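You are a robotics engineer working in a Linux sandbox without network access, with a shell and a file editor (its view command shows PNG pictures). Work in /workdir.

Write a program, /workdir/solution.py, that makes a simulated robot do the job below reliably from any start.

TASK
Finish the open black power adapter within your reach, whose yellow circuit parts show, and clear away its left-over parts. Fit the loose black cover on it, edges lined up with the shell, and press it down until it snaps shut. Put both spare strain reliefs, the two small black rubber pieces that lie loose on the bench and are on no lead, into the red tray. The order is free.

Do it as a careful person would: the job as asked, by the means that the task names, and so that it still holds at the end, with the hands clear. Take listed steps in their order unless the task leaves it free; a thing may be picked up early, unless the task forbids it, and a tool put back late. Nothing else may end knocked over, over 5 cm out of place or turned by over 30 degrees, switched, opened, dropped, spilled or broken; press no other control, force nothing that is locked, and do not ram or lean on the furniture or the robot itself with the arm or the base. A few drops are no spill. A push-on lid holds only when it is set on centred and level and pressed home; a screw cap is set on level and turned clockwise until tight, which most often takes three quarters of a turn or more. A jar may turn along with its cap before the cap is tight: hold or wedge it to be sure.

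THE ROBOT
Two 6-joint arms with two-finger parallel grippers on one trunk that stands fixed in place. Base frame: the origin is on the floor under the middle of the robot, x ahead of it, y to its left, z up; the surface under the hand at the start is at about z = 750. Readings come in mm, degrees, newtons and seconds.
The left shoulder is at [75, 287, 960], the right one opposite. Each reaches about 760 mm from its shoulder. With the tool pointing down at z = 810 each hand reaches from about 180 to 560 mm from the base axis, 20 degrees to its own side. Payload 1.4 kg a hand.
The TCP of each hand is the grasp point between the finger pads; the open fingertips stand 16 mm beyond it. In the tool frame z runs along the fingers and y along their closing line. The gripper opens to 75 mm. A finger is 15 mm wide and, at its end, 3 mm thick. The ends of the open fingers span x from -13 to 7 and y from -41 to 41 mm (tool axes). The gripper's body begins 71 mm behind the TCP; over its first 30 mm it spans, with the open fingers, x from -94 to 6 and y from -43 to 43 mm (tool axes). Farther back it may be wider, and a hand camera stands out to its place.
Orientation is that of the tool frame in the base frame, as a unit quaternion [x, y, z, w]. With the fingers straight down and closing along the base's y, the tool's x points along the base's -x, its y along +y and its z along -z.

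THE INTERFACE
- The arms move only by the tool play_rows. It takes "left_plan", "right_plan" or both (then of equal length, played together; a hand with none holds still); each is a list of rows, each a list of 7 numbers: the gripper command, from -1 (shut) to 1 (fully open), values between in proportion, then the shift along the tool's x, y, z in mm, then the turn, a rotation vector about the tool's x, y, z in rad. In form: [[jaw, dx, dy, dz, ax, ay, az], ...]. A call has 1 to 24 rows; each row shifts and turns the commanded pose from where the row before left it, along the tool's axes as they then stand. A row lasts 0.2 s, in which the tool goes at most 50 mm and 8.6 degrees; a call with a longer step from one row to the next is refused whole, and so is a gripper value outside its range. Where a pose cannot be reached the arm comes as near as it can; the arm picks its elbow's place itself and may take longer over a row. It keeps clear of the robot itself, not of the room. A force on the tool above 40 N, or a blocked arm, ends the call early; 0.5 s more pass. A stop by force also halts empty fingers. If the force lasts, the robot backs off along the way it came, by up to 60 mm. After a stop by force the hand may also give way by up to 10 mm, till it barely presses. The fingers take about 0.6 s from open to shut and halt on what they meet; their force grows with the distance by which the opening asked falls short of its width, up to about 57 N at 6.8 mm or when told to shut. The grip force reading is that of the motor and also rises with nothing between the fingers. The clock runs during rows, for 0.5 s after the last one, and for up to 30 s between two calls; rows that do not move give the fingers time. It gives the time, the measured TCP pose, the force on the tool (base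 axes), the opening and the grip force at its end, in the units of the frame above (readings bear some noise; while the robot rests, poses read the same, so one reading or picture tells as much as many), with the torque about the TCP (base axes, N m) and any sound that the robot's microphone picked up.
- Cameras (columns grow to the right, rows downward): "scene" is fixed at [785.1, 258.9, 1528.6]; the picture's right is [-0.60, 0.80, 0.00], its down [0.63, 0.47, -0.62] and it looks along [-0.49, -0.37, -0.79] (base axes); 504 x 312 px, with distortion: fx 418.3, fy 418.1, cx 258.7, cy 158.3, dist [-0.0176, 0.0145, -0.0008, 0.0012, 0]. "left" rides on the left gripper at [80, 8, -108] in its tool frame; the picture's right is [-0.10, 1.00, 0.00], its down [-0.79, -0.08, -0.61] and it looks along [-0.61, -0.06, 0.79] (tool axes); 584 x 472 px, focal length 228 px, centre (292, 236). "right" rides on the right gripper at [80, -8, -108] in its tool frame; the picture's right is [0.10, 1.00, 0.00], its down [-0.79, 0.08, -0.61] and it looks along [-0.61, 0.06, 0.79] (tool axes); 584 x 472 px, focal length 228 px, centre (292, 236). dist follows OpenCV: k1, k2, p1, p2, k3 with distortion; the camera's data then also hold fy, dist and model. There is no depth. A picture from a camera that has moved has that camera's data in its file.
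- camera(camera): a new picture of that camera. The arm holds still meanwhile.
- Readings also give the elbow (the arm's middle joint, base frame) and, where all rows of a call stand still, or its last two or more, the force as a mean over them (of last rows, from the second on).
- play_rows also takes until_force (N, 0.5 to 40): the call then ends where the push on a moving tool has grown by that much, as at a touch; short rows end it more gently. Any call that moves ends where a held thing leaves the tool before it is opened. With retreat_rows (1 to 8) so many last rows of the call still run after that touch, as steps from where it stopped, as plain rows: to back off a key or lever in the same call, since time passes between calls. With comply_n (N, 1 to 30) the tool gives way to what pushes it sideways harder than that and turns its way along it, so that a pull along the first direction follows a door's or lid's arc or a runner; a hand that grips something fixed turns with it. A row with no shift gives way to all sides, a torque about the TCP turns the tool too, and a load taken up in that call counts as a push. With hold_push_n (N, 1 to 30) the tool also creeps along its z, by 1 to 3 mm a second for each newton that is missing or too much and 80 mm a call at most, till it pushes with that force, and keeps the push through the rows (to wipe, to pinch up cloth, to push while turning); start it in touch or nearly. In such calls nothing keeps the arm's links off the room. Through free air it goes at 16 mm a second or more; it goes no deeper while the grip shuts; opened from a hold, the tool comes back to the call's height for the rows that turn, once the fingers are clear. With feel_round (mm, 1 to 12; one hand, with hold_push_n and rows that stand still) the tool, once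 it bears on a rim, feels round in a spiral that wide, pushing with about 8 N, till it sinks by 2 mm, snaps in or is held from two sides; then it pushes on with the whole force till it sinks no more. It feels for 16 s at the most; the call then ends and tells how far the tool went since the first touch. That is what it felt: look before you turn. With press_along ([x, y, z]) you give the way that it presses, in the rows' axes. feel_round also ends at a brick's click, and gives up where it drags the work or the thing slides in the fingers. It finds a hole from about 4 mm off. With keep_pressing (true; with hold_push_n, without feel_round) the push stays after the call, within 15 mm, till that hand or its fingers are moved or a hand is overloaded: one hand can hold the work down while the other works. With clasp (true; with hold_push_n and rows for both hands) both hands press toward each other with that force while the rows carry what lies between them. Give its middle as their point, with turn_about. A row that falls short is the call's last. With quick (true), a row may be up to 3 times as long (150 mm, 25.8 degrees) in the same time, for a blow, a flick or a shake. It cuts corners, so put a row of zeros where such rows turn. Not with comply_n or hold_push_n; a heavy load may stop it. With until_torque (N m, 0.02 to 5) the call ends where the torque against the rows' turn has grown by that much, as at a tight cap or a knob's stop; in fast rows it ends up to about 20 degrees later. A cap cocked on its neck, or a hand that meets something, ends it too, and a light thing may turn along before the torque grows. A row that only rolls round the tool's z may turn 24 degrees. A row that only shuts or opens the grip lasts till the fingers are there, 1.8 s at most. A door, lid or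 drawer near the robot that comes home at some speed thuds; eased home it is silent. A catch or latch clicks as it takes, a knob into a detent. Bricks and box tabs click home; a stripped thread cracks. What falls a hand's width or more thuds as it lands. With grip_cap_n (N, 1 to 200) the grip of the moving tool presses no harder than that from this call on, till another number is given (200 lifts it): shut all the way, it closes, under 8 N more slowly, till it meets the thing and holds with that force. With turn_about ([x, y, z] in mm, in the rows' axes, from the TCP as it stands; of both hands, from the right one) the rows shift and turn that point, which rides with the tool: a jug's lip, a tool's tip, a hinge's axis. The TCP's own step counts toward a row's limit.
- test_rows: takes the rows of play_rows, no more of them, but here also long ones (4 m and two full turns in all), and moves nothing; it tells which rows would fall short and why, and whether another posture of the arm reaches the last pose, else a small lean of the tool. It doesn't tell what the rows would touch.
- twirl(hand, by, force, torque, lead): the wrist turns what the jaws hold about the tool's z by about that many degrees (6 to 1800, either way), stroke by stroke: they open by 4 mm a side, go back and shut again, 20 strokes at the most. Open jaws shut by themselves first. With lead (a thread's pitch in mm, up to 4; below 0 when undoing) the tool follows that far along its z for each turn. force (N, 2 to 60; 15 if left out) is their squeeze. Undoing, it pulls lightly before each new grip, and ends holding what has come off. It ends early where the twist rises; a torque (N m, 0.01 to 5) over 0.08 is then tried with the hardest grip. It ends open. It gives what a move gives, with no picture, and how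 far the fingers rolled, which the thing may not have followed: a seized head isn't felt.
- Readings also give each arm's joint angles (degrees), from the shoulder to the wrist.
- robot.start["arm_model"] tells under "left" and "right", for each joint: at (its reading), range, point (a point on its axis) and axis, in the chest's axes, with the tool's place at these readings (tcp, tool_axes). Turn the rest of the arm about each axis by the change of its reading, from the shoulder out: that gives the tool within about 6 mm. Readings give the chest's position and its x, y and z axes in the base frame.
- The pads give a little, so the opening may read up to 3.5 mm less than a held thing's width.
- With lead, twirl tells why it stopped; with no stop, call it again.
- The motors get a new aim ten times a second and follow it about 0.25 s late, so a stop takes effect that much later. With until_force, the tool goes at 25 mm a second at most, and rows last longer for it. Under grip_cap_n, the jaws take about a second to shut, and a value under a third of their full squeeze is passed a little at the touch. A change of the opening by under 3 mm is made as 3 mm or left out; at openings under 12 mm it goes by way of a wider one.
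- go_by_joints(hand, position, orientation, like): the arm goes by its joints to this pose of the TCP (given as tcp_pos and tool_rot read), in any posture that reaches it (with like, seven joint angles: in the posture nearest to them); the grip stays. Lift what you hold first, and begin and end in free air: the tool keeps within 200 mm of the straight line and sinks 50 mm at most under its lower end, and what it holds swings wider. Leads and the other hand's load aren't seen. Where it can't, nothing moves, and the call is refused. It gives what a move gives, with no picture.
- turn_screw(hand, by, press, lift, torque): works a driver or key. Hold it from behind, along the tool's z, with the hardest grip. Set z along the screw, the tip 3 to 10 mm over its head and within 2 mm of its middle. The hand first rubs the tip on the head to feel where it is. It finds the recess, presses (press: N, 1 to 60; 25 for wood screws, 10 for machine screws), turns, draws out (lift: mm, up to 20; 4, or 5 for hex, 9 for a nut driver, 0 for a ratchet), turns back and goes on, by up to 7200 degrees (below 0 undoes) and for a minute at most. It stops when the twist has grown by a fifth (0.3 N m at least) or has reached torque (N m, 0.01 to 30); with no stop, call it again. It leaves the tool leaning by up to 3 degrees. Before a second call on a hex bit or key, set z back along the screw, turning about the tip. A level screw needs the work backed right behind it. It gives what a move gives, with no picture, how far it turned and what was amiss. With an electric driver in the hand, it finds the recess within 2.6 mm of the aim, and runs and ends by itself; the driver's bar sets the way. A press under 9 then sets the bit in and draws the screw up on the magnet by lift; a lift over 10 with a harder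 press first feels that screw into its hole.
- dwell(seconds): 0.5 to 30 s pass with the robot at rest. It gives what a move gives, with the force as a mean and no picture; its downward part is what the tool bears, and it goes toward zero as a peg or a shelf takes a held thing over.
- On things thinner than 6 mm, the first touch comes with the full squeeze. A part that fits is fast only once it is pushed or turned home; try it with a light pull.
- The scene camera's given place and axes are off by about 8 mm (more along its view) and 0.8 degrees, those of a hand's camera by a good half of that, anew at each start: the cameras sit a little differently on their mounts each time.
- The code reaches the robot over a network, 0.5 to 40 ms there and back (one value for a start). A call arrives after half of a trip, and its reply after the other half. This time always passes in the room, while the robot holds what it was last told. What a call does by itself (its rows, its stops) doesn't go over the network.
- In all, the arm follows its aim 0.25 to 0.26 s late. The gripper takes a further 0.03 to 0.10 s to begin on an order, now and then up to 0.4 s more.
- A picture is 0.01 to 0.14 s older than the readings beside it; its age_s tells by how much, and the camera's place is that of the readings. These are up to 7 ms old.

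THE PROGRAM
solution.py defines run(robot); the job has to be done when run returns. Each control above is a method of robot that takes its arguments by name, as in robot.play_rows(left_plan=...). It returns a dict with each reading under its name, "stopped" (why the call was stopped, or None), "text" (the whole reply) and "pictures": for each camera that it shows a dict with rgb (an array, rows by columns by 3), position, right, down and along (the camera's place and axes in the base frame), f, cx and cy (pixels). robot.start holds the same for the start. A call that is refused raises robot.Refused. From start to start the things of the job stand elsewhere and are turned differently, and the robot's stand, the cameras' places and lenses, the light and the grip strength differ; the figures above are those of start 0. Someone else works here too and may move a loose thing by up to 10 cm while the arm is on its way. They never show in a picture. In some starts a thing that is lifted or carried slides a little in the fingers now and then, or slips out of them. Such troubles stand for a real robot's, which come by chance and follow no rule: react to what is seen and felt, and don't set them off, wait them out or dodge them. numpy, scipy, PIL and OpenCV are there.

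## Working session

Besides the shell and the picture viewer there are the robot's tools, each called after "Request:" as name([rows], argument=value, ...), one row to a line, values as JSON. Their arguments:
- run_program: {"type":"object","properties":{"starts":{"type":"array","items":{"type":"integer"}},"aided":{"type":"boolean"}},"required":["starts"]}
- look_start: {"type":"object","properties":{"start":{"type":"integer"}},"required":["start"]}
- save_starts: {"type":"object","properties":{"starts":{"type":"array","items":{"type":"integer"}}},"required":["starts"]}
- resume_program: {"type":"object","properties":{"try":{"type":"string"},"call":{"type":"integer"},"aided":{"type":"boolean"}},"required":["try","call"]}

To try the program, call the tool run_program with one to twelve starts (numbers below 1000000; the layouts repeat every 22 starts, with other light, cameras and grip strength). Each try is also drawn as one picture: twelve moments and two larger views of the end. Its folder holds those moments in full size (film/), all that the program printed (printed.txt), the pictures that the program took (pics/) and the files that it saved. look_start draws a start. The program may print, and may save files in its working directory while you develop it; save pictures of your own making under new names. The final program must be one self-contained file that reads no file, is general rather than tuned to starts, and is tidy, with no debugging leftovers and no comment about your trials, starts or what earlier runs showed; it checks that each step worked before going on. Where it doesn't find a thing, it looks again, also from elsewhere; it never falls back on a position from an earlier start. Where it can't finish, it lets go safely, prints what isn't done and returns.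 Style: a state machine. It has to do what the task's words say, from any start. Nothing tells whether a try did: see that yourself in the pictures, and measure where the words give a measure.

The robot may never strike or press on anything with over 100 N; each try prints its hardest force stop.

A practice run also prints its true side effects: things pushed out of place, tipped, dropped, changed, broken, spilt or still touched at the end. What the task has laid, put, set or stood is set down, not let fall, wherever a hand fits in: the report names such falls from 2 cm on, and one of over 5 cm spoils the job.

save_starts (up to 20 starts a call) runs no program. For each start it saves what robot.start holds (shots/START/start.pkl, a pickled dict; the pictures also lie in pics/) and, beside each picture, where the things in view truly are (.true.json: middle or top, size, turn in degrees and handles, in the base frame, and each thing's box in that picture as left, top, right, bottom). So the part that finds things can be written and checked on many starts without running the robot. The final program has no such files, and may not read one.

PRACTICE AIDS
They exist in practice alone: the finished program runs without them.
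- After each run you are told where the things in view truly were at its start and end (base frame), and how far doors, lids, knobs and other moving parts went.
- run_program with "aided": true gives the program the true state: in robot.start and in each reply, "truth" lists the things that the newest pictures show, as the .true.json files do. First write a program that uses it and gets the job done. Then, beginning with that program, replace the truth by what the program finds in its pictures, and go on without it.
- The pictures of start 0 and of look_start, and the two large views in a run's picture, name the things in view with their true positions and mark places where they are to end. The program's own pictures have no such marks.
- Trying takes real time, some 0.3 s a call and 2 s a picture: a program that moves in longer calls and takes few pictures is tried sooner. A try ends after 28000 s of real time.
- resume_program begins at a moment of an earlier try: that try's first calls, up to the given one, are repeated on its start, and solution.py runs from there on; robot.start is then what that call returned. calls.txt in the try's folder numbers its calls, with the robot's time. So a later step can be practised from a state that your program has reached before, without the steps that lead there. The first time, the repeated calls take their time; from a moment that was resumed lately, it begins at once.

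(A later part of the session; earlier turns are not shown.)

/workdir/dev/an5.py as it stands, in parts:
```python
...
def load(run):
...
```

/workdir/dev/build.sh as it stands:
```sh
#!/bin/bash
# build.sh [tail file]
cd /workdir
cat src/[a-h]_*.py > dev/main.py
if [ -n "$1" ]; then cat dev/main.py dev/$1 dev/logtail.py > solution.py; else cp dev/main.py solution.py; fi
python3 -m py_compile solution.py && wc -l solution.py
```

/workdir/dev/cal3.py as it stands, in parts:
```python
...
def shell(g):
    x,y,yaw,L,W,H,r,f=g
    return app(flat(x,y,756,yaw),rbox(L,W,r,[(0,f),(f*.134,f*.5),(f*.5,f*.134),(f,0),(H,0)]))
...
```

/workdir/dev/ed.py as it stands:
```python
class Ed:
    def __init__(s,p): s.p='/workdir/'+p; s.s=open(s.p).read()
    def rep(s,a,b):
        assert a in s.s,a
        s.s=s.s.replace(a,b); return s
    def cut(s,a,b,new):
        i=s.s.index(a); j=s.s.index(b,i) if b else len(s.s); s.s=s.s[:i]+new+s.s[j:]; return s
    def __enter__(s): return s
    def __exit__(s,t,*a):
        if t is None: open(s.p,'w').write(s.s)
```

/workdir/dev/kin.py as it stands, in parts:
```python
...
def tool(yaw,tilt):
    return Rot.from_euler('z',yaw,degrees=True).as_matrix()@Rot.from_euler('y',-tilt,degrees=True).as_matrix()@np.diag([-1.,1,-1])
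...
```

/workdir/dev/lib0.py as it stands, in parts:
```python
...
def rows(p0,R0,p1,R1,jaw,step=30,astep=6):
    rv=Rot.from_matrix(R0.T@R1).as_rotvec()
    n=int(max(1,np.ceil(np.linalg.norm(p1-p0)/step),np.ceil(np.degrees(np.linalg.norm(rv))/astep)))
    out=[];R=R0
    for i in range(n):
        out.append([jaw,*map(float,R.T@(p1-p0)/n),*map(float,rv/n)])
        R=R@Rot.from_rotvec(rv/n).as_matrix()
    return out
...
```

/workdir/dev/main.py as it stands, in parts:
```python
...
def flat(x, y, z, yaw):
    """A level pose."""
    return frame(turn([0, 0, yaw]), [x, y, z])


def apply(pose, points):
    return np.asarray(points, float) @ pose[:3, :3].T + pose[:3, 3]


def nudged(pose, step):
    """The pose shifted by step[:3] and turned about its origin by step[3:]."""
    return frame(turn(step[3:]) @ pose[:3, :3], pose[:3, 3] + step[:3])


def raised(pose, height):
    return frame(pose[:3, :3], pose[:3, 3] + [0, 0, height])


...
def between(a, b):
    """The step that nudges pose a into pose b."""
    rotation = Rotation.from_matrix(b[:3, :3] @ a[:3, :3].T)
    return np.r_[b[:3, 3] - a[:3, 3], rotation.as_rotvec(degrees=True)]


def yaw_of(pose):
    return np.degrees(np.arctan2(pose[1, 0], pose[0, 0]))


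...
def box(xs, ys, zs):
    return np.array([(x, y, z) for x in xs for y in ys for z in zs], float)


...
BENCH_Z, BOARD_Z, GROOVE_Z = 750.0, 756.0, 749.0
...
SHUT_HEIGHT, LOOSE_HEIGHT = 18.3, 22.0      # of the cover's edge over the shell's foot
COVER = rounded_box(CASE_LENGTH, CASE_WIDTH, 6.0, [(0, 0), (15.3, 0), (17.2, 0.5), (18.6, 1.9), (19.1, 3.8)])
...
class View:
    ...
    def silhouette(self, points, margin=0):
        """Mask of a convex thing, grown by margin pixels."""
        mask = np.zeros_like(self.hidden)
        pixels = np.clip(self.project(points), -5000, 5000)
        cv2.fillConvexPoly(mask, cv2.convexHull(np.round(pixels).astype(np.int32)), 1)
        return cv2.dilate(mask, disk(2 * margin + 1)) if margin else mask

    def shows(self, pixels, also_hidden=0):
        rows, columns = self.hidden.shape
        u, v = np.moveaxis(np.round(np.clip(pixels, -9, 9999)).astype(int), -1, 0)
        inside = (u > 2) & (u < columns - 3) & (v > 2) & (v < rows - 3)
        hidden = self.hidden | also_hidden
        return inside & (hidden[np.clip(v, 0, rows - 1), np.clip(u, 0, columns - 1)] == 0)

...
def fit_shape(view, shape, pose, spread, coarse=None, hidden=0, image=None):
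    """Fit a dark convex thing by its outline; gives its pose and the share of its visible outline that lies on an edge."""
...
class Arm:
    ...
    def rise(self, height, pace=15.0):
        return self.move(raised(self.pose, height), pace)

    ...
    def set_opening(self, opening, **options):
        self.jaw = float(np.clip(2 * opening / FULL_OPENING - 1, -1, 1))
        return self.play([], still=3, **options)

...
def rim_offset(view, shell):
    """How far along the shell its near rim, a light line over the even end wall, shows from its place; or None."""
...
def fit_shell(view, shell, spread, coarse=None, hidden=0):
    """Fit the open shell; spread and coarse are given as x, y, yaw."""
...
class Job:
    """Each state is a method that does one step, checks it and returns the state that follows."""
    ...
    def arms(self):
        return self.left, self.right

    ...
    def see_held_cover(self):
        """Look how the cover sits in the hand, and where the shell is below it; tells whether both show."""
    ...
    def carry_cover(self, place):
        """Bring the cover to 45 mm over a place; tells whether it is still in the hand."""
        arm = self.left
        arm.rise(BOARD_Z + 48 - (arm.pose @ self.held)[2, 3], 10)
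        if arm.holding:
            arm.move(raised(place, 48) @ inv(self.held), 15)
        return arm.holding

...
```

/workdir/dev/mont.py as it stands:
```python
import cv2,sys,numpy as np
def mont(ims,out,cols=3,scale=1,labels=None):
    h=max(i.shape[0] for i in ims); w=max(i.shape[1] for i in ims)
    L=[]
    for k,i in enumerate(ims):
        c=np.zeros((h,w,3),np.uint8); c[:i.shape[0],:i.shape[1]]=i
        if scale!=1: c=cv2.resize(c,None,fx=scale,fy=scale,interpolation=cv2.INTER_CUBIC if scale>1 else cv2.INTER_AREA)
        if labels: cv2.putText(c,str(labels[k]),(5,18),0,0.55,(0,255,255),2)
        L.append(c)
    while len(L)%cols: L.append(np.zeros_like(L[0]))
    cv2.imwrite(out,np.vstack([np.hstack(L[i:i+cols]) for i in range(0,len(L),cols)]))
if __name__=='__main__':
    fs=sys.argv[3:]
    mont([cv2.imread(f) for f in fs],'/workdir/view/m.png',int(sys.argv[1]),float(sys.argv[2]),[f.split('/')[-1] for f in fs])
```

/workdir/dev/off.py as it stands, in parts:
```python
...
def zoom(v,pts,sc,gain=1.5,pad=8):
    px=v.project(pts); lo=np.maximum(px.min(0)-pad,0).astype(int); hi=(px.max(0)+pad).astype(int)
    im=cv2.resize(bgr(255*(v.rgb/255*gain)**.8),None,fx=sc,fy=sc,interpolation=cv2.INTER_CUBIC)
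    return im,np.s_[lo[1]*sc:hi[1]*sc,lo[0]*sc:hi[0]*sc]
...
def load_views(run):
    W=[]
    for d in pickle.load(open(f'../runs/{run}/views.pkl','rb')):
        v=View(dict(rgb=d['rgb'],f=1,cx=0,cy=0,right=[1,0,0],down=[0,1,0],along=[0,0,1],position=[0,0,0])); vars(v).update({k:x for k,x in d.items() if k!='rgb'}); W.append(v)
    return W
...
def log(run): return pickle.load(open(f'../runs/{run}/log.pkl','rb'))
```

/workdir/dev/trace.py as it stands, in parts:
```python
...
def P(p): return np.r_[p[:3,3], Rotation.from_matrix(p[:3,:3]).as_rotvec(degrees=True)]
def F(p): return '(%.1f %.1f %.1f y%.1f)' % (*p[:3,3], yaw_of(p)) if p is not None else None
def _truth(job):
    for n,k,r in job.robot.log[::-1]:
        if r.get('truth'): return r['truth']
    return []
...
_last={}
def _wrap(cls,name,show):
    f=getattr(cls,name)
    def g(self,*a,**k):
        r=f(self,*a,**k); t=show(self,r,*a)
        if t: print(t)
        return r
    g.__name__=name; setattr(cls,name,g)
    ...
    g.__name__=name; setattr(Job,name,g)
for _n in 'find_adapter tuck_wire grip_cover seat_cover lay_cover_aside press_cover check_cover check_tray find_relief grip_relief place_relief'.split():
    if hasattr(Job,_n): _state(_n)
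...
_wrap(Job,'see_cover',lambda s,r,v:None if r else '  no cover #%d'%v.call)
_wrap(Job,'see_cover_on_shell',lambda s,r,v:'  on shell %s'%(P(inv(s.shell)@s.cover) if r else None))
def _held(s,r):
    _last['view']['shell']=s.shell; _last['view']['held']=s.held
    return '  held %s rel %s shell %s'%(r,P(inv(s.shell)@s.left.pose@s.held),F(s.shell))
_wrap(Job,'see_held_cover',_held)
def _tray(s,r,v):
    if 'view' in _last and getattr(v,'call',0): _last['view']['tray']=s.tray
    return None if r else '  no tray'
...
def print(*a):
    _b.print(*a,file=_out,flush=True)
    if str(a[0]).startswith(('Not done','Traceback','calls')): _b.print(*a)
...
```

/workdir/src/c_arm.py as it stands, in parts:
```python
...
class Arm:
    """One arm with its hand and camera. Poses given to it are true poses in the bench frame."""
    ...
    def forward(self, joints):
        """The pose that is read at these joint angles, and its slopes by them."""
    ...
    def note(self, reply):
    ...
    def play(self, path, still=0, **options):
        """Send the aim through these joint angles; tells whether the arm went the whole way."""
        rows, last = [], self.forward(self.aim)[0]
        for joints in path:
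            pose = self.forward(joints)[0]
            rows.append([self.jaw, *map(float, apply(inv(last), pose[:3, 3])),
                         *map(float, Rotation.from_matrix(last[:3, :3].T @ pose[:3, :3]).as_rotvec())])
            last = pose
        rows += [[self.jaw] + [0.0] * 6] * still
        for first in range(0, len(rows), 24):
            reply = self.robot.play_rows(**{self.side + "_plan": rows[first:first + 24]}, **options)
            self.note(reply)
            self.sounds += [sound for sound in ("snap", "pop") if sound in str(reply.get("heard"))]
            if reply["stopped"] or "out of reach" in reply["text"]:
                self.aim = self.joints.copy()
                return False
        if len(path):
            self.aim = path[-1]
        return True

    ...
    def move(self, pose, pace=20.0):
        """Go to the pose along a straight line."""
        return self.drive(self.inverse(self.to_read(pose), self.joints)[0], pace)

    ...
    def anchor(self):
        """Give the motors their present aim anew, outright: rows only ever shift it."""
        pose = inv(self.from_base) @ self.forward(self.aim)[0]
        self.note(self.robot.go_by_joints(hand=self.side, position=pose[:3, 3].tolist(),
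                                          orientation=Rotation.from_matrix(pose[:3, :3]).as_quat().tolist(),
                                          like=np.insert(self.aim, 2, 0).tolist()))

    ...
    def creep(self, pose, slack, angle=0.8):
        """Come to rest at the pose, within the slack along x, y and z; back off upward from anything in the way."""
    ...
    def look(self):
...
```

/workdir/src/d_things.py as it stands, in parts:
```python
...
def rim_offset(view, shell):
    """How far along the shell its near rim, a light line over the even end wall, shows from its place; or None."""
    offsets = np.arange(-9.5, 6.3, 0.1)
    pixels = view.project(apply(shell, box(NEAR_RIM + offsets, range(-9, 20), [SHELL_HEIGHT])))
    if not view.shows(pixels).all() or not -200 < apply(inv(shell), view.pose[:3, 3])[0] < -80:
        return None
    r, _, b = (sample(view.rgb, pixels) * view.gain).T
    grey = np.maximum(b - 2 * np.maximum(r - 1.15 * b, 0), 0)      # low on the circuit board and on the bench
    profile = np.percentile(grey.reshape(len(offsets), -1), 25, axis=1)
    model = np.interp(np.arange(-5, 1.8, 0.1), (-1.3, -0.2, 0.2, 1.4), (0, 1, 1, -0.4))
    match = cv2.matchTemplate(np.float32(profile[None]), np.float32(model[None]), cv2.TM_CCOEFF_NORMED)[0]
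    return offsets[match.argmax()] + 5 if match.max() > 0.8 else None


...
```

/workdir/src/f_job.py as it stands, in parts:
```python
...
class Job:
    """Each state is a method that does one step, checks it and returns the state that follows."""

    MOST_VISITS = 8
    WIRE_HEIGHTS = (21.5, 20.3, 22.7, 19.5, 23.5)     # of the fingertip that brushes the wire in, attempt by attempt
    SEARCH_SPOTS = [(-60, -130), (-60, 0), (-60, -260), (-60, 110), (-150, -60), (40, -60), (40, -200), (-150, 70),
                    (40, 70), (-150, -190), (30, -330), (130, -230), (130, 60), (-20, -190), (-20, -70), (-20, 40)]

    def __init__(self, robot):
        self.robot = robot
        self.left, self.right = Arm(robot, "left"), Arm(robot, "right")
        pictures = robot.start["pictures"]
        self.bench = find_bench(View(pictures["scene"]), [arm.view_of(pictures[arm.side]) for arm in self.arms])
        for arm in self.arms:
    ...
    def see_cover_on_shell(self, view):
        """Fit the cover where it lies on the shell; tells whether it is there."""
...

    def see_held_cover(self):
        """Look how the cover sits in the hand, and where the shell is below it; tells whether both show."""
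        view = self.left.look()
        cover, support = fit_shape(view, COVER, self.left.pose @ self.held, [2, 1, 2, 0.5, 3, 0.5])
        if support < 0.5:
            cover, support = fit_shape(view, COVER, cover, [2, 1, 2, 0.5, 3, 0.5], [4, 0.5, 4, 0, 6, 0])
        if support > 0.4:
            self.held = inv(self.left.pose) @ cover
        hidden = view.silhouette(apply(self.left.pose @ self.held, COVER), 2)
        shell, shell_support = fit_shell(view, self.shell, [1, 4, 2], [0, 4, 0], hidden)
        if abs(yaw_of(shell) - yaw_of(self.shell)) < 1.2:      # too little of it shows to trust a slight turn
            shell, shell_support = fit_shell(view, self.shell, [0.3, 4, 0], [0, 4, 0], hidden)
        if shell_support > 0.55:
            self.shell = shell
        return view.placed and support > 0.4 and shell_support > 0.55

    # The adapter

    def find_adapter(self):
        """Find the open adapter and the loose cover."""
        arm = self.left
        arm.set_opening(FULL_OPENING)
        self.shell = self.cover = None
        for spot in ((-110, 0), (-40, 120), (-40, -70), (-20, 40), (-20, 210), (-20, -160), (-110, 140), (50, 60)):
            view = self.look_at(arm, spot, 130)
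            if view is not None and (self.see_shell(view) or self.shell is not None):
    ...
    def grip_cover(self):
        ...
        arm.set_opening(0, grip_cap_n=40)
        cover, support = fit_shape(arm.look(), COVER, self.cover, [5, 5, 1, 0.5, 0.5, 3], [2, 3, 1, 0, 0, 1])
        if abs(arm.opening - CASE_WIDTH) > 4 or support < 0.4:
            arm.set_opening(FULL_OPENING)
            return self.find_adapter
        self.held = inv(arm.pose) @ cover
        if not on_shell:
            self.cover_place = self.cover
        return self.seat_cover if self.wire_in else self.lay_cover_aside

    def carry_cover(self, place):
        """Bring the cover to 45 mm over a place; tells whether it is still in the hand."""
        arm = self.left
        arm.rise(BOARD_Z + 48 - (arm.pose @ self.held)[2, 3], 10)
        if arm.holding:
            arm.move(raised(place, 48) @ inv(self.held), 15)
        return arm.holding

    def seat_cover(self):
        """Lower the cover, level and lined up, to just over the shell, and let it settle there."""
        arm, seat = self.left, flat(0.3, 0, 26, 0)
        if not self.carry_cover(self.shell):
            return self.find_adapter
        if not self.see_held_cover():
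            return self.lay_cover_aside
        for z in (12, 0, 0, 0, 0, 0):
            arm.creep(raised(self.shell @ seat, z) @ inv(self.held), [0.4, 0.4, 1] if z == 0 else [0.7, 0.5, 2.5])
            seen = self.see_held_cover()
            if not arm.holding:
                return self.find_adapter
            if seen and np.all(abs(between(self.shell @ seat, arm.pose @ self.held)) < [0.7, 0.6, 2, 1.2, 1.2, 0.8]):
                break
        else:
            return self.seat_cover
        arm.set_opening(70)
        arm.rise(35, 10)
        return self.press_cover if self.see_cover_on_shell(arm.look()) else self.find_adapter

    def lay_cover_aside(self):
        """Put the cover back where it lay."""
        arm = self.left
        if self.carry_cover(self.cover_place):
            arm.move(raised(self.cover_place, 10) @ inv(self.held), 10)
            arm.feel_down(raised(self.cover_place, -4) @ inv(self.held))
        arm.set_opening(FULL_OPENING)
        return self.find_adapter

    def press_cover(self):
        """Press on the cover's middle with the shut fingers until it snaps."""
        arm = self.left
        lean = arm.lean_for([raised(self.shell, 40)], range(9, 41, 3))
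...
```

```bash
cd /workdir/dev; cat > e1.py <<'EOF'
from ed import Ed
with Ed('src/d_things.py') as e:
    e.rep("offsets = np.arange(-9.5, 6.3, 0.1)","offsets = np.arange(-12, 8.8, 0.1)")
with Ed('src/c_arm.py') as e:
    e.cut("        rows, last = [], self.forward(self.aim)[0]\n","        rows += [[self.jaw]",'''        rows, last = [], self.forward(self.aim)[0]
        for joints in path:
            pose = self.forward(joints)[0]
            way = between(last, pose)
            count = int(max(norm(way[:3]) / 48, norm(way[3:]) / 8.4)) + 1
            for step in [nudged(last, way * (k + 1) / count) for k in range(count)]:
                rows.append([self.jaw, *map(float, apply(inv(last), step[:3, 3])),
                             *map(float, Rotation.from_matrix(last[:3, :3].T @ step[:3, :3]).as_rotvec())])
                last = step
''')
EOF
python3 e1.py
cat > res.py <<'EOF'
def resumed(robot,run,call):
    name,J,A=_pickle.load(open(f'/workdir/runs/{run}/state{call}.pkl','rb'))
    job=Job.__new__(Job); vars(job).update(J); job.robot=robot; arms=[]
    for d in A:
        a=Arm.__new__(Arm); vars(a).update(d); a.robot=robot; arms.append(a)
    job.left,job.right=arms; job.views={a:[] for a in arms}
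    return job,getattr(job,name)
def true_rel(job):
    T={t['name']:t for t in _truth(job)}; a=T.get('closed power adapter'); k=T.get('adapter cover')
    if not (a and k): return None
    return '%s yaw %d tilt %d | adapter %s %d %d'%(apply(inv(flat(*a['centre'][:2],765.5,a['yaw']+90)),k['centre']),k['yaw']-a['yaw'],k['tilt'],a['centre'][:2],a['yaw'],a['tilt'])
EOF
cat > x21.py <<'EOF'
def _run0(robot):
    job,_=resumed(robot,'041_start0',71); arm=job.left
    job.carry_cover(job.shell); job.see_held_cover()
    for off in ((2,0),(-2,0),(0,0),(1,1.5),(-1,-2)):
        print('--- offset',off)
        for _ in range(2):
            arm.creep(job.shell@flat(*off,38,0)@inv(job.held),[.7,.5,2.5]); job.see_held_cover()
        arm.creep(job.shell@flat(*off,31,0)@inv(job.held),[.5,.5,1]); 
        print('  before',P(inv(job.shell)@arm.pose@job.held))
        down=(arm.pose[:3,:3].T@[0,0,-1]).tolist()
        t=arm.reply['clock']
        r=robot.play_rows(left_plan=[[-1,0,0,0,0,0,0]]*12,hold_push_n=9,feel_round=4,press_along=down); arm.note(r)
        print('  after %.1fs'%(r['clock']-t),P(inv(job.shell)@arm.pose@job.held),'F',arm.force)
        v=arm.look(); v_=_last['view']; v_['shell']=job.shell; v_['held']=job.held
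        print('  seen',P(inv(job.shell)@arm.pose@job.held),'truth',true_rel(job))
        arm.aim=arm.joints.copy(); arm.anchor()
        arm.move(raised(arm.pose,20),8); job.see_held_cover()
EOF
cat trace.py res.py x21.py > tail.py; ./build.sh tail.py
```

```text
1584 solution.py
```

Request:
resume_program(try="041_start0", call=71, aided=true)

```text
start 0: the program ran to its end; ended at 382 s after 325 calls; force stops 0; side effects: adapter/cap is still touched; picture: runs/042_start0/film.png
truly, at the start (base frame, mm): closed power adapter middle [489.0, 14.0, 772.0], turned -133.0 degrees; spare strain relief middle [321.0, 74.0, 754.0], turned -130.0 degrees; red reject tray middle [573.0, -148.0, 775.0], turned -135.0 degrees; spare strain relief middle [376.0, -85.0, 760.0], turned 163.0 degrees; white rag middle [220.0, -131.0, 762.0], its own corners [[306.0, -111.0, 760.0], [252.0, -137.0, 753.0], [191.0, -226.0, 758.0], [138.0, -41.0, 742.0]], 49% lying open; strain relief middle [435.0, 41.0, 773.0], turned -133.0 degrees; output lead middle [420.0, 99.0, 756.0]; white rag middle [366.0, -364.0, 764.0], its own corners [[446.0, -328.0, 755.0], [387.0, -353.0, 751.0], [265.0, -423.0, 753.0], [365.0, -242.0, 751.0]], 40% lying open; coiled lead middle [471.0, 180.0, 755.0], turned 47.0 degrees; plug lead middle [496.0, 226.0, 752.0]; adapter cover middle [559.0, 78.0, 765.0], turned -135.0 degrees; barrel plug middle [547.0, 260.0, 755.0], turned -135.0 degrees
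truly, at the end (base frame, mm): closed power adapter middle [525.0, -9.0, 772.0], turned -135.0 degrees; spare strain relief middle [321.0, 74.0, 754.0], turned -130.0 degrees; red reject tray middle [584.0, -163.0, 775.0], turned -140.0 degrees; spare strain relief middle [376.0, -85.0, 760.0], turned 163.0 degrees; adapter cover middle [536.0, -20.0, 804.0], turned -133.0 degrees; output wire middle [483.0, 2.0, 773.0]; strain relief middle [473.0, 20.0, 773.0], turned -139.0 degrees; output lead middle [449.0, 89.0, 761.0]; coiled lead middle [470.0, 180.0, 755.0], turned 47.0 degrees; white rag middle [366.0, -364.0, 764.0], its own corners [[446.0, -328.0, 755.0], [387.0, -353.0, 751.0], [265.0, -423.0, 753.0], [365.0, -242.0, 751.0]], 40% lying open; plug lead middle [495.0, 226.0, 752.0]; aluminium profile middle [707.0, -240.0, 770.0], turned -133.0 degrees; white rag middle [220.0, -131.0, 762.0], its own corners [[306.0, -111.0, 760.0], [252.0, -137.0, 753.0], [191.0, -226.0, 758.0], [138.0, -41.0, 742.0]], 49% lying open; blue parts bin middle [502.0, -573.0, 1285.0], turned -135.0 degrees; yellow earth lead middle [959.0, -38.0, 880.0]
calls 326 pictures 21
```

```bash
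cd /workdir; cut -c1-330 runs/042_start0/trace.txt | head -50
```

```text
  held True rel [-0.2 -1.1 44.2  0.2  0.8 -0.5] shell (-16.1 -1.3 756.0 y1.9)
--- offset (2, 0)
  held True rel [ 3.3 -0.9 39.9  0.4 -0.8 -0.1] shell (-16.1 -0.3 756.0 y1.9)
  held True rel [ 2.1 -1.1 39.4  0.1 -0.4  0. ] shell (-16.1 1.0 756.0 y1.9)
  before [ 1.7 -0.5 30.6 -0.2 -0.3 -0. ]
   #48 play_rows: the left tool went since the first touch: [1.7, -1.2, -3.0]
  after 19.0s [ 11.4   0.7  17.3   1.  -14.1   0. ] F [ 3.   0.6 10.1]
  seen [ 10.9   0.7  20.8   0.9 -14.6  -0.1] truth [ 7.1  1.2 17.5] yaw 0 tilt 0 | adapter [491.0, 12.0] -133 0
  held False rel [ 6.8 -0.3 37.9  0.5  1.   0.3] shell (-16.1 1.0 756.0 y1.9)
--- offset (-2, 0)
  held False rel [-2.4 -0.3 36.8 -0.5  0.1 -0. ] shell (-16.1 1.0 756.0 y1.9)
  held False rel [-2.9 -0.3 37.  -0.7  0.2  0.1] shell (-16.1 1.0 756.0 y1.9)
  before [-2.4  0.4 30.8  0.  -0.2  0.1]
   #113 play_rows: the left tool went since the first touch: [8.9, -6.7, -1.0]
  after 5.9s [12.8  0.8 22.9  0.4 -5.7 -0. ] F [-2.  -0.7  9. ]
  seen [11.1  0.9 24.4  0.5 -5.8  0. ] truth [ 1.5  1.4 22.5] yaw 0 tilt 2 | adapter [500.0, 6.0] -133 0
  held False rel [11.9  0.7 39.7  0.6 -2.2  0.1] shell (-16.1 1.0 756.0 y1.9)
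--- offset (0, 0)
  held False rel [ 0.6  0.3 38.9  0.2  0.3 -0. ] shell (-16.1 1.0 756.0 y1.9)
  held False rel [-0.2 -0.2 38.4 -0.   0.5 -0. ] shell (-16.1 1.0 756.0 y1.9)
  creep failed [-0.6 -0.6 -6.6 -0.2  0.5 -0.4] F-4.6
  before [ 0.8  0.7 37.7  0.2 -0.5  0.4]
   #143 play_rows: the left tool went since the first touch: [8.9, -8.2, -6.4]
  after 19.9s [ 31.3   3.5  21.8   0.2 -10.7  -0.3] F [2.1 0.5 5.8]
  seen [ 29.1   3.5  23.1   0.2 -11.1  -0.2] truth [-1.4  0.  21.5] yaw 0 tilt 3 | adapter [517.0, -7.0] -133 0
  held False rel [28.9  2.9 43.4  0.2 -7.4 -0.2] shell (-16.1 1.0 756.0 y1.9)
--- offset (1, 1.5)
  creep failed [-2.2 -0.4 -2.2 -0.3  0.8 -0.1] F-0.4
  held False rel [ 2.6  1.9 41.4  0.3  0.1  0.1] shell (-16.1 1.0 756.0 y1.9)
  creep failed [ 1.2  1.6 -6.   0.  -0.2 -0.1] F-2.6
  held False rel [-1.4  0.  42.6  0.   1.4  0.1] shell (-16.1 1.0 756.0 y1.9)
  creep failed [-3.5  1.  -9.4  0.2  0.7 -0.1] F-1.7
  before [ 4.7  0.3 40.5 -0.2 -0.7  0.1]
   #215 play_rows: the left tool went since the first touch: [2.2, -3.0, 5.6]
  after 20.7s [ 34.5   3.1  36.    2.4 -14.4  -0.7] F [6.4 1.6 6.1]
  seen [ 31.7   3.3  37.8   2.6 -15.1  -0.6] truth [-4.3 -2.8 33.5] yaw 1 tilt 6 | adapter [525.0, -10.0] -134 0
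  held False rel [ 36.5   3.8  54.5   2.5 -14.4  -0.6] shell (-16.1 1.0 756.0 y1.9)
--- offset (-1, -2)
  creep failed [-18.8  -3.9 -24.7  -1.8   7.9  -0. ] F0.5
  held False rel [ 13.4   0.   75.6   1.7 -16.1   0.2] shell (-16.1 1.0 756.0 y1.9)
  creep failed [-20.8  -5.2 -22.8  -2.2   9.6  -0.1] F-1.5
  held False rel [19.4  2.  61.3  1.9 -9.6  0.3] shell (-16.1 1.0 756.0 y1.9)
  creep failed [-21.1  -4.1 -27.1  -1.7   7.6  -0.3] F-3.7
  before [20.5  1.4 58.5  1.4 -7.7  0.3]
   #321 play_rows: the left tool went since the first touch: [-2.4, 1.1, -10.8]
  after 24.5s [ 49.8   5.9  35.1   2.9 -15.6  -0.4] F [ 0.6 -0.6  3.3]
  seen [ 50.7   5.8  36.4   2.9 -16.   -0.7] truth [17.7 -0.7 22.5] yaw 2 tilt 6 | adapter [525.0, -9.0] -135 0
  held False rel [ 46.9   2.7  54.7   2.6 -15.8  -0.5] shell (-16.1 1.0 756.0 y1.9)
calls 326 pictures 21
```

```bash
cd /workdir/dev; cat > e1.py <<'EOF'
from ed import Ed
with Ed('src/f_job.py') as e:
    e.cut("    def see_held_cover(self):","    # The adapter\n",'''    def see_held_cover(self, view):
        """Look how the cover sits in the hand; tells whether it shows there."""
        spread = [2, 1, 2, 0.5, 3, 0.5]
        cover, support = fit_shape(view, COVER, self.left.pose @ self.held, spread)
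        if support < 0.6:
            slid, more = fit_shape(view, COVER, cover, spread, [4, 0.5, 4, 0, 6, 0])
            cover, support = (slid, more) if more > 0.65 else (cover, support)
        if support > 0.45:
            self.held = inv(self.left.pose) @ cover
        return support > 0.45

    def see_shell_below(self, view):
        """Bring the shell's pose up to date from the end that the held cover leaves in sight; tells if it shows."""
        hidden = view.silhouette(apply(self.left.pose @ self.held, COVER), 2)
        shell, support = fit_shell(view, self.shell, [1, 4, 2], [0, 4, 0], hidden)
        if abs(yaw_of(shell) - yaw_of(self.shell)) < 1.2:      # too little of it shows to trust a slight turn
            shell, support = fit_shell(view, self.shell, [0.3, 4, 0], [0, 4, 0], hidden)
        seen = view.placed and support > 0.5 and rim_offset(view, shell) is not None
        if seen:
            self.shell = shell
        return seen

    def cover_lies_true(self, highest):
        """Whether the cover lies on the shell level, lined up and no higher than that."""
        miss = between(np.eye(4), inv(self.shell) @ self.cover)
        return miss[2] < highest and np.all(abs(miss) < [2, 1.5, highest, 2.2, 2, 1.8])

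''')
    e.rep("return self.seat_cover if self.wire_in else self.lay_cover_aside","return self.line_up_cover if self.wire_in else self.lay_cover_aside")
    e.cut("    def carry_cover(self, place):","    def lay_cover_aside",'''    def carry_cover(self, place):
        """Bring the cover over a place, clear of the circuit parts; tells whether it is still in the hand."""
        arm = self.left
        arm.rise(BOARD_Z + 45 - (arm.pose @ self.held)[2, 3], 10)
        if arm.holding:
            arm.move(raised(place, 45) @ inv(self.held), 15)
        return arm.holding

    def line_up_cover(self):
        """Hold the cover level and lined up, a little above the circuit parts."""
        arm = self.left
        self.carry_cover(self.shell)
        for _ in range(10):
            if not arm.holding:
                return self.find_adapter
            view = arm.look()
            if not (self.see_held_cover(view) and self.see_shell_below(view)):
                return self.lay_cover_aside
            goal = self.shell @ flat(self.SEAT_X, 0, 38, 0)
            if np.all(abs(between(goal, arm.pose @ self.held)) < [1, 0.5, 3, 1, 1, 0.6]):
                return self.seat_cover
            arm.creep(goal @ inv(self.held), [0.7, 0.3, 2], 0.6)
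        return self.lay_cover_aside

    def seat_cover(self):
        """Lower the cover to just over the shell's lip, and let it settle there."""
        arm = self.left
        for _ in range(6):
            arm.creep(self.shell @ flat(self.SEAT_X, 0, 26, 0) @ inv(self.held), [0.3, 0.4, 1])
            if not arm.holding:
                return self.find_adapter
            if not self.see_shell_below(arm.look()):
                break
            miss = abs(between(self.shell @ flat(self.SEAT_X, 0, 26, 0), arm.pose @ self.held))
            if np.all(miss < [0.45, 0.7, 2, 1.2, 1.2, 0.8]):
                arm.set_opening(70)
                arm.rise(35, 10)
                return self.check_seat
            if miss.max() > 3:
                break
        return self.line_up_cover

    def check_seat(self):
        """Press only on a cover that lies true; take any other up again."""
        if not self.see_cover_on_shell(self.left.look()):
            return self.find_adapter
        return self.press_cover if self.cover_lies_true(LOOSE_HEIGHT + 2) else self.grip_cover

''')
    e.rep("    MOST_VISITS = 8\n","    MOST_VISITS = 8\n    SEAT_X = 0.3\n")
EOF
python3 e1.py
python3 - <<'EOF'
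from ed import Ed
with Ed('dev/trace.py') as e:
    e.rep("'find_adapter tuck_wire grip_cover seat_cover","'find_adapter tuck_wire grip_cover line_up_cover check_seat seat_cover")
    e.cut("def _held(s,r):","def _tray(",'''def _held(s,r,v):
    _last['view']['shell']=s.shell; _last['view']['held']=s.held
    return '  #%d below %s rel %s shell %s'%(v.call,r,P(inv(s.shell)@s.left.pose@s.held),F(s.shell))
_wrap(Job,'see_shell_below',_held)
def _held2(s,r,v):
    _last['view']['shell']=s.shell; _last['view']['held']=s.held
    return None if r else '  #%d held not seen'%v.call
_wrap(Job,'see_held_cover',_held2)
def true_rel(job):
    T={t['name']:t for t in _truth(job)}; a=T.get('closed power adapter'); k=T.get('adapter cover')
    if not (a and k): return None
    return '%s yaw %d tilt %d | adapter %s %d %d'%(apply(inv(flat(*a['centre'][:2],765.5,a['yaw']+90)),k['centre']),k['yaw']-a['yaw'],k['tilt'],a['centre'][:2],a['yaw'],a['tilt'])
''')
    e.rep("""_wrap(Job,'see_cover_on_shell',lambda s,r,v:'  on shell %s'%(P(inv(s.shell)@s.cover) if r else None))""",
"""def _on(s,r,v):
    _last['view']['shell']=s.shell
    if r: _last['view']['held']=inv(s.left.pose)@s.cover
    return '  #%d on shell %s truth %s'%(v.call,P(inv(s.shell)@s.cover) if r else None,true_rel(s))
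_wrap(Job,'see_cover_on_shell',_on)""")
with Ed('dev/res.py') as e:
    e.cut("def true_rel",None,"")
EOF
cat > x22.py <<'EOF'
_offs=[-0.9,-0.3,0.3,0.9,1.5,2.1]
Job.MOST_VISITS=12
Job.SEAT_X=_offs.pop(0)
_cs=Job.check_seat
def check_seat(self):
    r=_cs(self); print('>>> SEAT_X',Job.SEAT_X,r.__name__)
    if not _offs: return None
    Job.SEAT_X=_offs.pop(0)
    return self.grip_cover if r!=self.find_adapter else None
Job.check_seat=check_seat
Job.check_tray=lambda s:None
EOF
cat trace.py x22.py > tail.py; ./build.sh tail.py
```

```text
1611 solution.py
```

Request:
run_program(starts=[2,7], aided=true)

```text
start 2: the program ran to its end; ended at 312 s after 303 calls; force stops 0; side effects: none; picture: runs/043_start2/film.png
truly, at the start (base frame, mm): closed power adapter middle [489.0, 14.0, 772.0], turned -133.0 degrees; spare strain relief middle [350.0, 16.0, 754.0], turned -160.0 degrees; red reject tray middle [666.0, -82.0, 775.0], turned -133.0 degrees; spare strain relief middle [465.0, -124.0, 760.0], turned -41.0 degrees; white rag middle [220.0, -131.0, 762.0], its own corners [[306.0, -111.0, 760.0], [252.0, -137.0, 753.0], [191.0, -226.0, 758.0], [138.0, -41.0, 742.0]], 49% lying open; strain relief middle [435.0, 41.0, 773.0], turned -133.0 degrees; output lead middle [420.0, 99.0, 756.0]; coiled lead middle [471.0, 180.0, 755.0], turned 47.0 degrees; plug lead middle [496.0, 226.0, 752.0]; adapter cover middle [559.0, 78.0, 765.0], turned -135.0 degrees; white rag middle [366.0, -364.0, 764.0], its own corners [[446.0, -328.0, 755.0], [387.0, -353.0, 751.0], [265.0, -423.0, 753.0], [365.0, -242.0, 751.0]], 40% lying open; barrel plug middle [547.0, 260.0, 755.0], turned -135.0 degrees
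truly, at the end (base frame, mm): closed power adapter middle [488.0, 13.0, 772.0], turned -133.0 degrees; spare strain relief middle [350.0, 16.0, 754.0], turned -160.0 degrees; red reject tray middle [666.0, -82.0, 775.0], turned -133.0 degrees; spare strain relief middle [465.0, -124.0, 760.0], turned -41.0 degrees; white rag middle [366.0, -364.0, 764.0], its own corners [[446.0, -328.0, 755.0], [387.0, -353.0, 751.0], [265.0, -423.0, 753.0], [365.0, -242.0, 751.0]], 40% lying open; plug lead middle [496.0, 226.0, 752.0]; coiled lead middle [471.0, 180.0, 755.0], turned 47.0 degrees; barrel plug middle [547.0, 260.0, 755.0], turned -135.0 degrees; white rag middle [220.0, -131.0, 762.0], its own corners [[306.0, -111.0, 760.0], [252.0, -137.0, 753.0], [191.0, -226.0, 758.0], [138.0, -41.0, 742.0]], 49% lying open; output lead middle [419.0, 99.0, 756.0]; strain relief middle [435.0, 41.0, 773.0], turned -133.0 degrees; adapter cover middle [489.0, 13.0, 785.0], turned -133.0 degrees; aluminium profile middle [707.0, -240.0, 770.0], turned -133.0 degrees
Not done: the adapter's cover is not snapped shut.
Not done: 0 of the 2 spare strain reliefs lie in the tray.
calls 304 pictures 107

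start 7: the program ran to its end; ended at 676 s after 807 calls; force stops 0; side effects: none; picture: runs/043_start7/film.png
truly, at the start (base frame, mm): closed power adapter middle [489.0, -57.0, 772.0], turned -133.0 degrees; spare strain relief middle [384.0, 80.0, 754.0], turned 86.0 degrees; red reject tray middle [589.0, -187.0, 775.0], turned -133.0 degrees; spare strain relief middle [387.0, -232.0, 760.0], turned 160.0 degrees; white rag middle [220.0, -202.0, 762.0], its own corners [[306.0, -182.0, 760.0], [252.0, -208.0, 753.0], [191.0, -297.0, 758.0], [138.0, -111.0, 742.0]], 49% lying open; output lead middle [420.0, 28.0, 756.0]; strain relief middle [435.0, -29.0, 773.0], turned -133.0 degrees; coiled lead middle [471.0, 109.0, 755.0], turned 47.0 degrees; plug lead middle [496.0, 155.0, 752.0]; white rag middle [366.0, -435.0, 764.0], its own corners [[446.0, -399.0, 755.0], [387.0, -423.0, 751.0], [265.0, -493.0, 753.0], [365.0, -313.0, 751.0]], 40% lying open; adapter cover middle [559.0, 7.0, 765.0], turned -135.0 degrees; barrel plug middle [547.0, 189.0, 755.0], turned -135.0 degrees
truly, at the end (base frame, mm): closed power adapter middle [485.0, -54.0, 772.0], turned -134.0 degrees; spare strain relief middle [384.0, 80.0, 754.0], turned 86.0 degrees; red reject tray middle [589.0, -187.0, 775.0], turned -133.0 degrees; spare strain relief middle [387.0, -232.0, 760.0], turned 160.0 degrees; white rag middle [366.0, -435.0, 764.0], its own corners [[446.0, -399.0, 755.0], [387.0, -423.0, 751.0], [265.0, -493.0, 753.0], [365.0, -313.0, 751.0]], 40% lying open; white rag middle [220.0, -202.0, 762.0], its own corners [[306.0, -182.0, 760.0], [252.0, -208.0, 753.0], [191.0, -297.0, 758.0], [138.0, -111.0, 742.0]], 49% lying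 open; plug lead middle [496.0, 155.0, 752.0]; barrel plug middle [547.0, 189.0, 755.0], turned -135.0 degrees; coiled lead middle [471.0, 109.0, 755.0], turned 47.0 degrees; adapter cover middle [486.0, -54.0, 787.0], turned -135.0 degrees; strain relief middle [432.0, -26.0, 773.0], turned -130.0 degrees; output lead middle [417.0, 30.0, 756.0]; aluminium profile middle [707.0, -311.0, 770.0], turned -133.0 degrees; pale foam pad middle [668.0, 534.0, 727.0]
Not done: the adapter's cover is not snapped shut.
Not done: 0 of the 2 spare strain reliefs lie in the tray.
calls 808 pictures 146
```

```bash
cd /workdir; grep -v "^==" runs/043_start2/trace.txt | cut -c1-150 | awk '/below/{l=$0; n++; next} {if(l!=""){print l " (" n ")"; l=""; n=0} print}' | head -70
```

```text
  no cover #9
  mount True [ 2.8 -2.5 -0. ]
  shell (-16.6 30.1 756.0 y1.9) tip [-42.5 -28.9  41.6] wire 0.69 [[-33, -25, 19], [-39, -28, 22]]
  shell (-16.4 30.3 756.0 y2.2) tip [-43.1 -31.4  24. ] wire 0.74 [[-33, -25, 19], [-39, -28, 22]]
  shell (-16.4 31.3 756.0 y2.1) tip [-41.6 -32.   21.2] wire 0.61 [[-33, -25, 19], [-39, -28, 22]]
  shell (-16.4 31.3 756.0 y2.1) tip [-41.6 -32.   21.1] wire 0.69 [[-33, -25, 19], [-39, -28, 22]]
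  shell (-16.6 31.9 756.0 y2.1) tip [-42.7 -31.6  40.4] wire 0.05 [[-31, -15, 9], [-48, -16, 17]]
  grip 57.4
  #92 below True rel [-1.  -0.3 25.7  0.1 -0.5  0. ] shell (-16.4 31.2 756.0 y2.1) (3)
  #95 on shell [-0.2 -0.2 19.6 -0.1 -0.6 -0.1] truth [ 0.7 -0.7 19.5] yaw 0 tilt 0 | adapter [489.0, 14.0] -133 0
>>> SEAT_X -0.9 press_cover
  #100 on shell [ 0.7 -0.4 19.4 -0.2  0.1 -0.1] truth [ 0.7 -0.7 19.5] yaw 0 tilt 0 | adapter [489.0, 14.0] -133 0
  #102 on shell [ 0.7  0.8 19.8  0.2 -0.9 -0.1] truth [ 0.7 -0.7 19.5] yaw 0 tilt 0 | adapter [489.0, 14.0] -133 0
  grip 57.4
  no shell #115
  no shell #117
  no shell #119
  no shell #121
  no shell #123
  no shell #125
  no shell #127
  no shell #129
  no shell #132
  no shell #134
  no shell #136
  no shell #138
  no shell #140
  no shell #142
  no shell #144
  no shell #146
  no shell #149
  no shell #151
  no shell #153
  no shell #155
  no shell #157
  no shell #159
  no shell #161
  no shell #163
  no shell #166
  no shell #168
  no shell #170
  no shell #172
  no shell #174
  no shell #176
  no shell #178
  no shell #180
  no shell #183
  no shell #185
  no shell #187
  no shell #189
  no shell #191
  no shell #193
  no shell #195
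  no shell #197
  no shell #200
  no shell #202
  no shell #204
  no shell #206
  no shell #208
  no shell #210
  no shell #212
  no shell #214
  no shell #217
  no shell #219
  no shell #221
  no shell #223
  no shell #225
  no shell #227
  no shell #229
  no shell #231
```

```bash
cd /workdir; cat runs/043_start7/trace.txt | cut -c1-150 | awk '/below/{l=$0; n++; next} {if(l!=""){print l " (" n ")"; l=""; n=0} print}' | grep -v "^== grip\|^== check"| head -90
```

```text
== find_adapter #6
  no shell #9
  no shell #11
  mount True [-6.1 -1.   4.7]
== tuck_wire #13
  shell (-16.8 -92.6 756.0 y2.1) tip [-40.5 -30.2  41.8] wire 0.85 [[-33, -24, 19], [-40, -28, 22]]
  shell (-16.7 -92.5 756.0 y2.2) tip [-40.5 -30.9  24.7] wire 1.04 [[-33, -24, 19], [-40, -28, 22]]
  shell (-16.6 -91.6 756.0 y2.1) tip [-41.5 -31.5  22.1] wire 0.88 [[-33, -24, 19], [-40, -28, 22]]
  shell (-16.7 -91.7 756.0 y2.3) tip [-39.3 -31.2  21. ] wire 0.75 [[-33, -24, 19], [-40, -28, 22]]
  shell (-16.8 -90.5 756.0 y2.0) tip [-40.5 -31.7  38.9] wire 0.03 [[-32, -14, 9], [-48, -16, 17]]
  grip 57.5
== line_up_cover #63
  #75 below True rel [-1.  -0.  37.7  0.   0.3 -0. ] shell (-16.7 -92.6 756.0 y2.0) (2)
== seat_cover #75
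  #107 below True rel [-1.  -0.4 25.7 -0.  -0.  -0.1] shell (-17.1 -91.0 756.0 y2.0) (3)
  #110 on shell [-1.2  0.  22.5 -0.  -2.3 -0.1] truth [-1.4  0.  23.5] yaw 0 tilt 1 | adapter [488.0, -57.0] -133 0
>>> SEAT_X -0.9 grip_cover
  #115 on shell [-0.6 -0.1 22.5  0.4 -2.  -0.1] truth [-1.4  0.  23.5] yaw 0 tilt 1 | adapter [488.0, -57.0] -133 0
  #117 on shell [-1.3 -1.1 22.5 -0.1 -2.3 -0. ] truth [-1.4  0.  23.5] yaw 0 tilt 1 | adapter [488.0, -57.0] -133 0
  grip 57.5
== line_up_cover #131
  #189 below True rel [-1.   0.4 37.9 -0.   0.4 -0.1] shell (-18.2 -91.3 756.0 y2.0) (3)
== seat_cover #189
  #212 below True rel [-0.5  0.5 26.1  0.1 -0.4  0.1] shell (-18.2 -92.0 756.0 y2.0) (1)
  #215 on shell [-0.9  0.2 22.5  0.1 -2.5 -0.1] truth [-1.4  1.4 23.5] yaw 1 tilt 1 | adapter [487.0, -56.0] -134 0
>>> SEAT_X -0.3 grip_cover
  #220 on shell [-0.6  1.1 23.1 -0.2 -1.6 -0.1] truth [-1.4  1.4 23.5] yaw 1 tilt 1 | adapter [487.0, -56.0] -134 0
  #222 on shell [-1.1  2.9 22.6  0.  -2.4 -0.1] truth [-1.4  1.4 23.5] yaw 1 tilt 1 | adapter [487.0, -56.0] -134 0
  grip 57.5
== line_up_cover #240
  #268 below True rel [-0.1 -0.3 39.1  0.1  0.4 -0. ] shell (-18.7 -91.2 756.0 y2.0) (2)
== seat_cover #268
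  #313 below True rel [ 0.3 -0.6 26.2  0.  -0.3 -0. ] shell (-19.1 -89.4 756.0 y2.0) (3)
  #316 on shell [ 0.2 -3.  20.9 -3.1 -3.  -0.1] truth [-0.   0.  21.5] yaw 1 tilt 4 | adapter [487.0, -55.0] -134 0
>>> SEAT_X 0.3 grip_cover
  #321 on shell [ 0.7 -2.7 20.3 -2.9 -3.5 -0.1] truth [-0.   0.  21.5] yaw 1 tilt 4 | adapter [487.0, -55.0] -134 0
  #323 on shell [ 0.3 -0.8 21.  -2.8 -2.8  0. ] truth [-0.   0.  21.5] yaw 1 tilt 4 | adapter [487.0, -55.0] -134 0
  grip 57.7
== line_up_cover #342
  #412 below True rel [ 0.8 -0.5 37.9 -0.1  0.3  0. ] shell (-19.6 -89.3 756.0 y2.0) (4)
== seat_cover #412
  #439 below True rel [ 0.9  0.1 27.2  0.  -0.3 -0. ] shell (-20.0 -89.3 756.0 y2.0) (1)
  #442 on shell [ 0.2 -0.2 19.  -0.1 -0.4 -0.6] truth [-0.   0.  19.5] yaw 0 tilt 1 | adapter [486.0, -55.0] -134 0
>>> SEAT_X 0.9 press_cover
  #447 on shell [ 0.7 -1.3 18.4 -0.5 -0.9 -0.8] truth [-0.   0.  19.5] yaw 0 tilt 1 | adapter [486.0, -55.0] -134 0
  #449 on shell [ 0.1 -1.8 18.9 -0.3 -0.4 -0.7] truth [-0.   0.  19.5] yaw 0 tilt 1 | adapter [486.0, -55.0] -134 0
  grip 57.5
== line_up_cover #462
  #522 below True rel [ 0.9 -0.5 37.1 -0.2  0.4 -0. ] shell (-21.4 -93.8 756.0 y-0.1) (5)
== seat_cover #522
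  #563 below True rel [ 1.9 -0.4 26.3  0.1 -0.2 -0. ] shell (-21.4 -92.2 756.0 y-0.1) (2)
  #566 on shell [ 1.8 -1.3 22.5  8.3  0.6 -0.2] truth [ 1.4 -2.9 22.5] yaw -1 tilt 9 | adapter [485.0, -54.0] -134 0
>>> SEAT_X 1.5 grip_cover
  #571 on shell [ 2.4 -0.8 22.1  7.9  0.8 -0.1] truth [ 1.4 -2.9 22.5] yaw -1 tilt 9 | adapter [485.0, -54.0] -134 0
  #573 on shell [ 1.9  0.4 21.1  7.1 -0.7 -0.4] truth [ 1.4 -2.9 22.5] yaw -1 tilt 9 | adapter [485.0, -54.0] -134 0
  grip 58.8
== find_adapter #593
  no shell #597
  no shell #599
  no shell #601
  no shell #603
  no shell #606
  no cover #608
  no cover #610
  no cover #613
== find_adapter #613
  no shell #616
  no shell #618
  no shell #620
  no shell #622
  no shell #625
  no shell #627
  no shell #629
  no shell #632
== find_adapter #632
  no shell #635
  no shell #637
  no shell #639
  no shell #641
  no shell #644
  no cover #646
  no cover #648
  no cover #651
== find_adapter #651
  no shell #654
  no shell #656
  no shell #658
  no shell #660
  no shell #663
  no cover #665
```

```bash
cd /workdir/dev; cat > t44.py <<'EOF'
from off import *
for run in sys.argv[1:]:
    L=log(run); rows=[]
    for v in load_views(run):
        if v.side!='left' or not hasattr(v,'held') or v.opening>60: continue
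        T={t['name']:t for t in L[v.call][2].get('truth',[])}; a=T.get('closed power adapter'); k=T.get('adapter cover')
        if not(a and k): continue
        tr=apply(inv(flat(*a['centre'][:2],765.5,a['yaw']+90)),k['centre']); c=v.tool@v.held
        es=apply(inv(v.shell)@c,[0,0,9.5])-[0,0,9.5]
        rows.append(np.r_[es-tr]); print(v.call,'est',es,'d',es-tr,'held',P(v.held)[:3],'pitch %.1f'%P(inv(v.shell)@c)[4],k['tilt'],a['centre'][:2])
    print(run,'mean',np.mean(rows,0).round(2).tolist(),'sd',np.std(rows,0).round(2).tolist())
EOF
python3 t44.py 043_start7 043_start2 | cut -c1-150
```

```text
66 est [-0.9  0.5 40.5] d [ 0.5  0.5 -0. ] held [ 0.2 -0.2 23.9] pitch 0.6 1 [489.0, -57.0]
75 est [-0.9 -0.  37.7] d [1.2 0.6 0.2] held [ 0.2 -0.3 23.9] pitch 0.3 0 [489.0, -57.0]
92 est [-0.4 -0.  26.4] d [ 1.  -0.1 -0.1] held [ 0.2 -0.3 23.9] pitch -0.2 0 [488.0, -57.0]
99 est [-1.  -0.8 26.5] d [ 1.1 -0.1  0. ] held [ 0.2 -0.3 23.9] pitch 0.0 0 [488.0, -57.0]
107 est [-1.  -0.4 25.7] d [ 0.4 -0.5  0.2] held [ 0.2 -0.3 23.9] pitch -0.0 0 [488.0, -57.0]
134 est [ 2.3 -0.4 46.2] d [ 1.6 -1.1  0.7] held [-0.7 -0.4 23.6] pitch 0.8 1 [487.0, -56.0]
167 est [-1.7  0.5 36.9] d [ 0.4 -0.2  0.4] held [-1.  -0.3 23. ] pitch 0.0 1 [487.0, -56.0]
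189 est [-0.9  0.4 37.9] d [ 0.5 -1.1  0.4] held [-0.7 -0.3 23.2] pitch 0.4 1 [487.0, -56.0]
212 est [-0.6  0.5 26.1] d [ 0.1 -0.3 -0.4] held [-0.7 -0.3 23.2] pitch -0.4 0 [487.0, -56.0]
243 est [ 2.9  0.4 49.8] d [ 1.5 -1.  -0.7] held [-0.4 -0.3 24.1] pitch 0.9 1 [487.0, -56.0]
268 est [-0.  -0.3 39.1] d [ 0.7 -1.1 -0.4] held [-0.4 -0.3 24. ] pitch 0.4 1 [487.0, -56.0]
307 est [ 0.8 -0.6 26.5] d [ 0.8 -0.6  0. ] held [-0.4 -0.3 24. ] pitch -0.4 1 [487.0, -55.0]
310 est [ 0.8 -0.6 26.5] d [ 0.8 -0.6 -0. ] held [-0.4 -0.3 24. ] pitch -0.4 1 [487.0, -55.0]
313 est [ 0.2 -0.6 26.2] d [ 0.2 -0.6 -0.3] held [-0.4 -0.3 24. ] pitch -0.3 0 [487.0, -55.0]
345 est [ 1.7  2.5 46.4] d [2.4 0.3 2.9] held [ 0.5 -0.9 23.4] pitch 0.2 1 [487.0, -55.0]
362 est [-1.  -0.8 35.4] d [ 1.1 -0.1 -0.1] held [ 0.5 -0.9 23. ] pitch 0.6 1 [487.0, -55.0]
390 est [ 0.1 -1.6 36.6] d [ 1.6 -0.2  0.1] held [ 0.3 -0.9 23. ] pitch -0.1 1 [487.0, -55.0]
412 est [ 0.8 -0.5 37.9] d [ 0.8 -0.5 -0.6] held [ 0.5 -0.9 23.1] pitch 0.3 1 [487.0, -55.0]
439 est [ 0.9  0.1 27.2] d [ 0.8 -1.3 -0.3] held [ 0.5 -0.9 23.1] pitch -0.3 0 [486.0, -55.0]
465 est [-0.   1.9 46.7] d [0.6 1.2 0.2] held [-0.4 -0.4 23.9] pitch 1.5 2 [485.0, -54.0]
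492 est [ 1.4  1.3 37.2] d [ 0.7  0.6 -0.3] held [-0.6 -0.5 23.8] pitch 0.3 1 [485.0, -54.0]
506 est [ 1.5  1.5 38. ] d [0.8 0.8 0.5] held [-0.5 -0.5 23.8] pitch 0.5 1 [485.0, -54.0]
515 est [ 0.9  1.  37.3] d [ 0.9  1.  -0.2] held [-0.5 -0.5 23.8] pitch 0.4 1 [485.0, -54.0]
522 est [ 1.  -0.5 37.1] d [ 1.   1.  -0.4] held [-0.5 -0.5 23.7] pitch 0.4 1 [485.0, -54.0]
560 est [ 1.9 -0.5 26.4] d [ 0.6  0.9 -0.1] held [-0.5 -0.5 23.7] pitch -0.2 0 [485.0, -54.0]
563 est [ 1.9 -0.4 26.3] d [ 0.5  1.  -0.2] held [-0.5 -0.5 23.7] pitch -0.2 0 [485.0, -54.0]
043_start7 mean [0.87, -0.05, 0.06] sd [0.48, 0.75, 0.66]
74 est [-2.   0.8 43. ] d [-0.6  0.8  1.5] held [ 0.9 -0.1 22.8] pitch -0.3 0 [489.0, 14.0]
80 est [-1.2  0.  39. ] d [ 0.2 -0.   0.5] held [ 0.7 -0.2 22.8] pitch -0.5 0 [489.0, 14.0]
92 est [-1.1 -0.3 25.7] d [-0.4  0.4  1.2] held [ 0.7 -0.2 22.8] pitch -0.5 0 [489.0, 14.0]
043_start2 mean [-0.26, 0.38, 1.06] sd [0.33, 0.32, 0.43]
```

```bash
cd /workdir/dev; cat > t45.py <<'EOF'
from off import *
W=load_views('043_start2'); ims=[]
for v in W:
    if v.call in (13,17,19,110,111,112,95,92) : print(v.call,hasattr(v,'shell'))
s=[v for v in W if getattr(v,'shell',None) is not None][-1].shell
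for v in [v for v in W if v.call in (9,11,13,17)]:
    im,sl=zoom(v,apply(s,box((-56,56),(-32,32),(0,32))),5,1.3,2); ims.append(im[sl])
mont(ims,'../view/m.png',4,1)
EOF
python3 t45.py
```

```text
13 True
17 True
19 True
92 True
95 True
110 False
```

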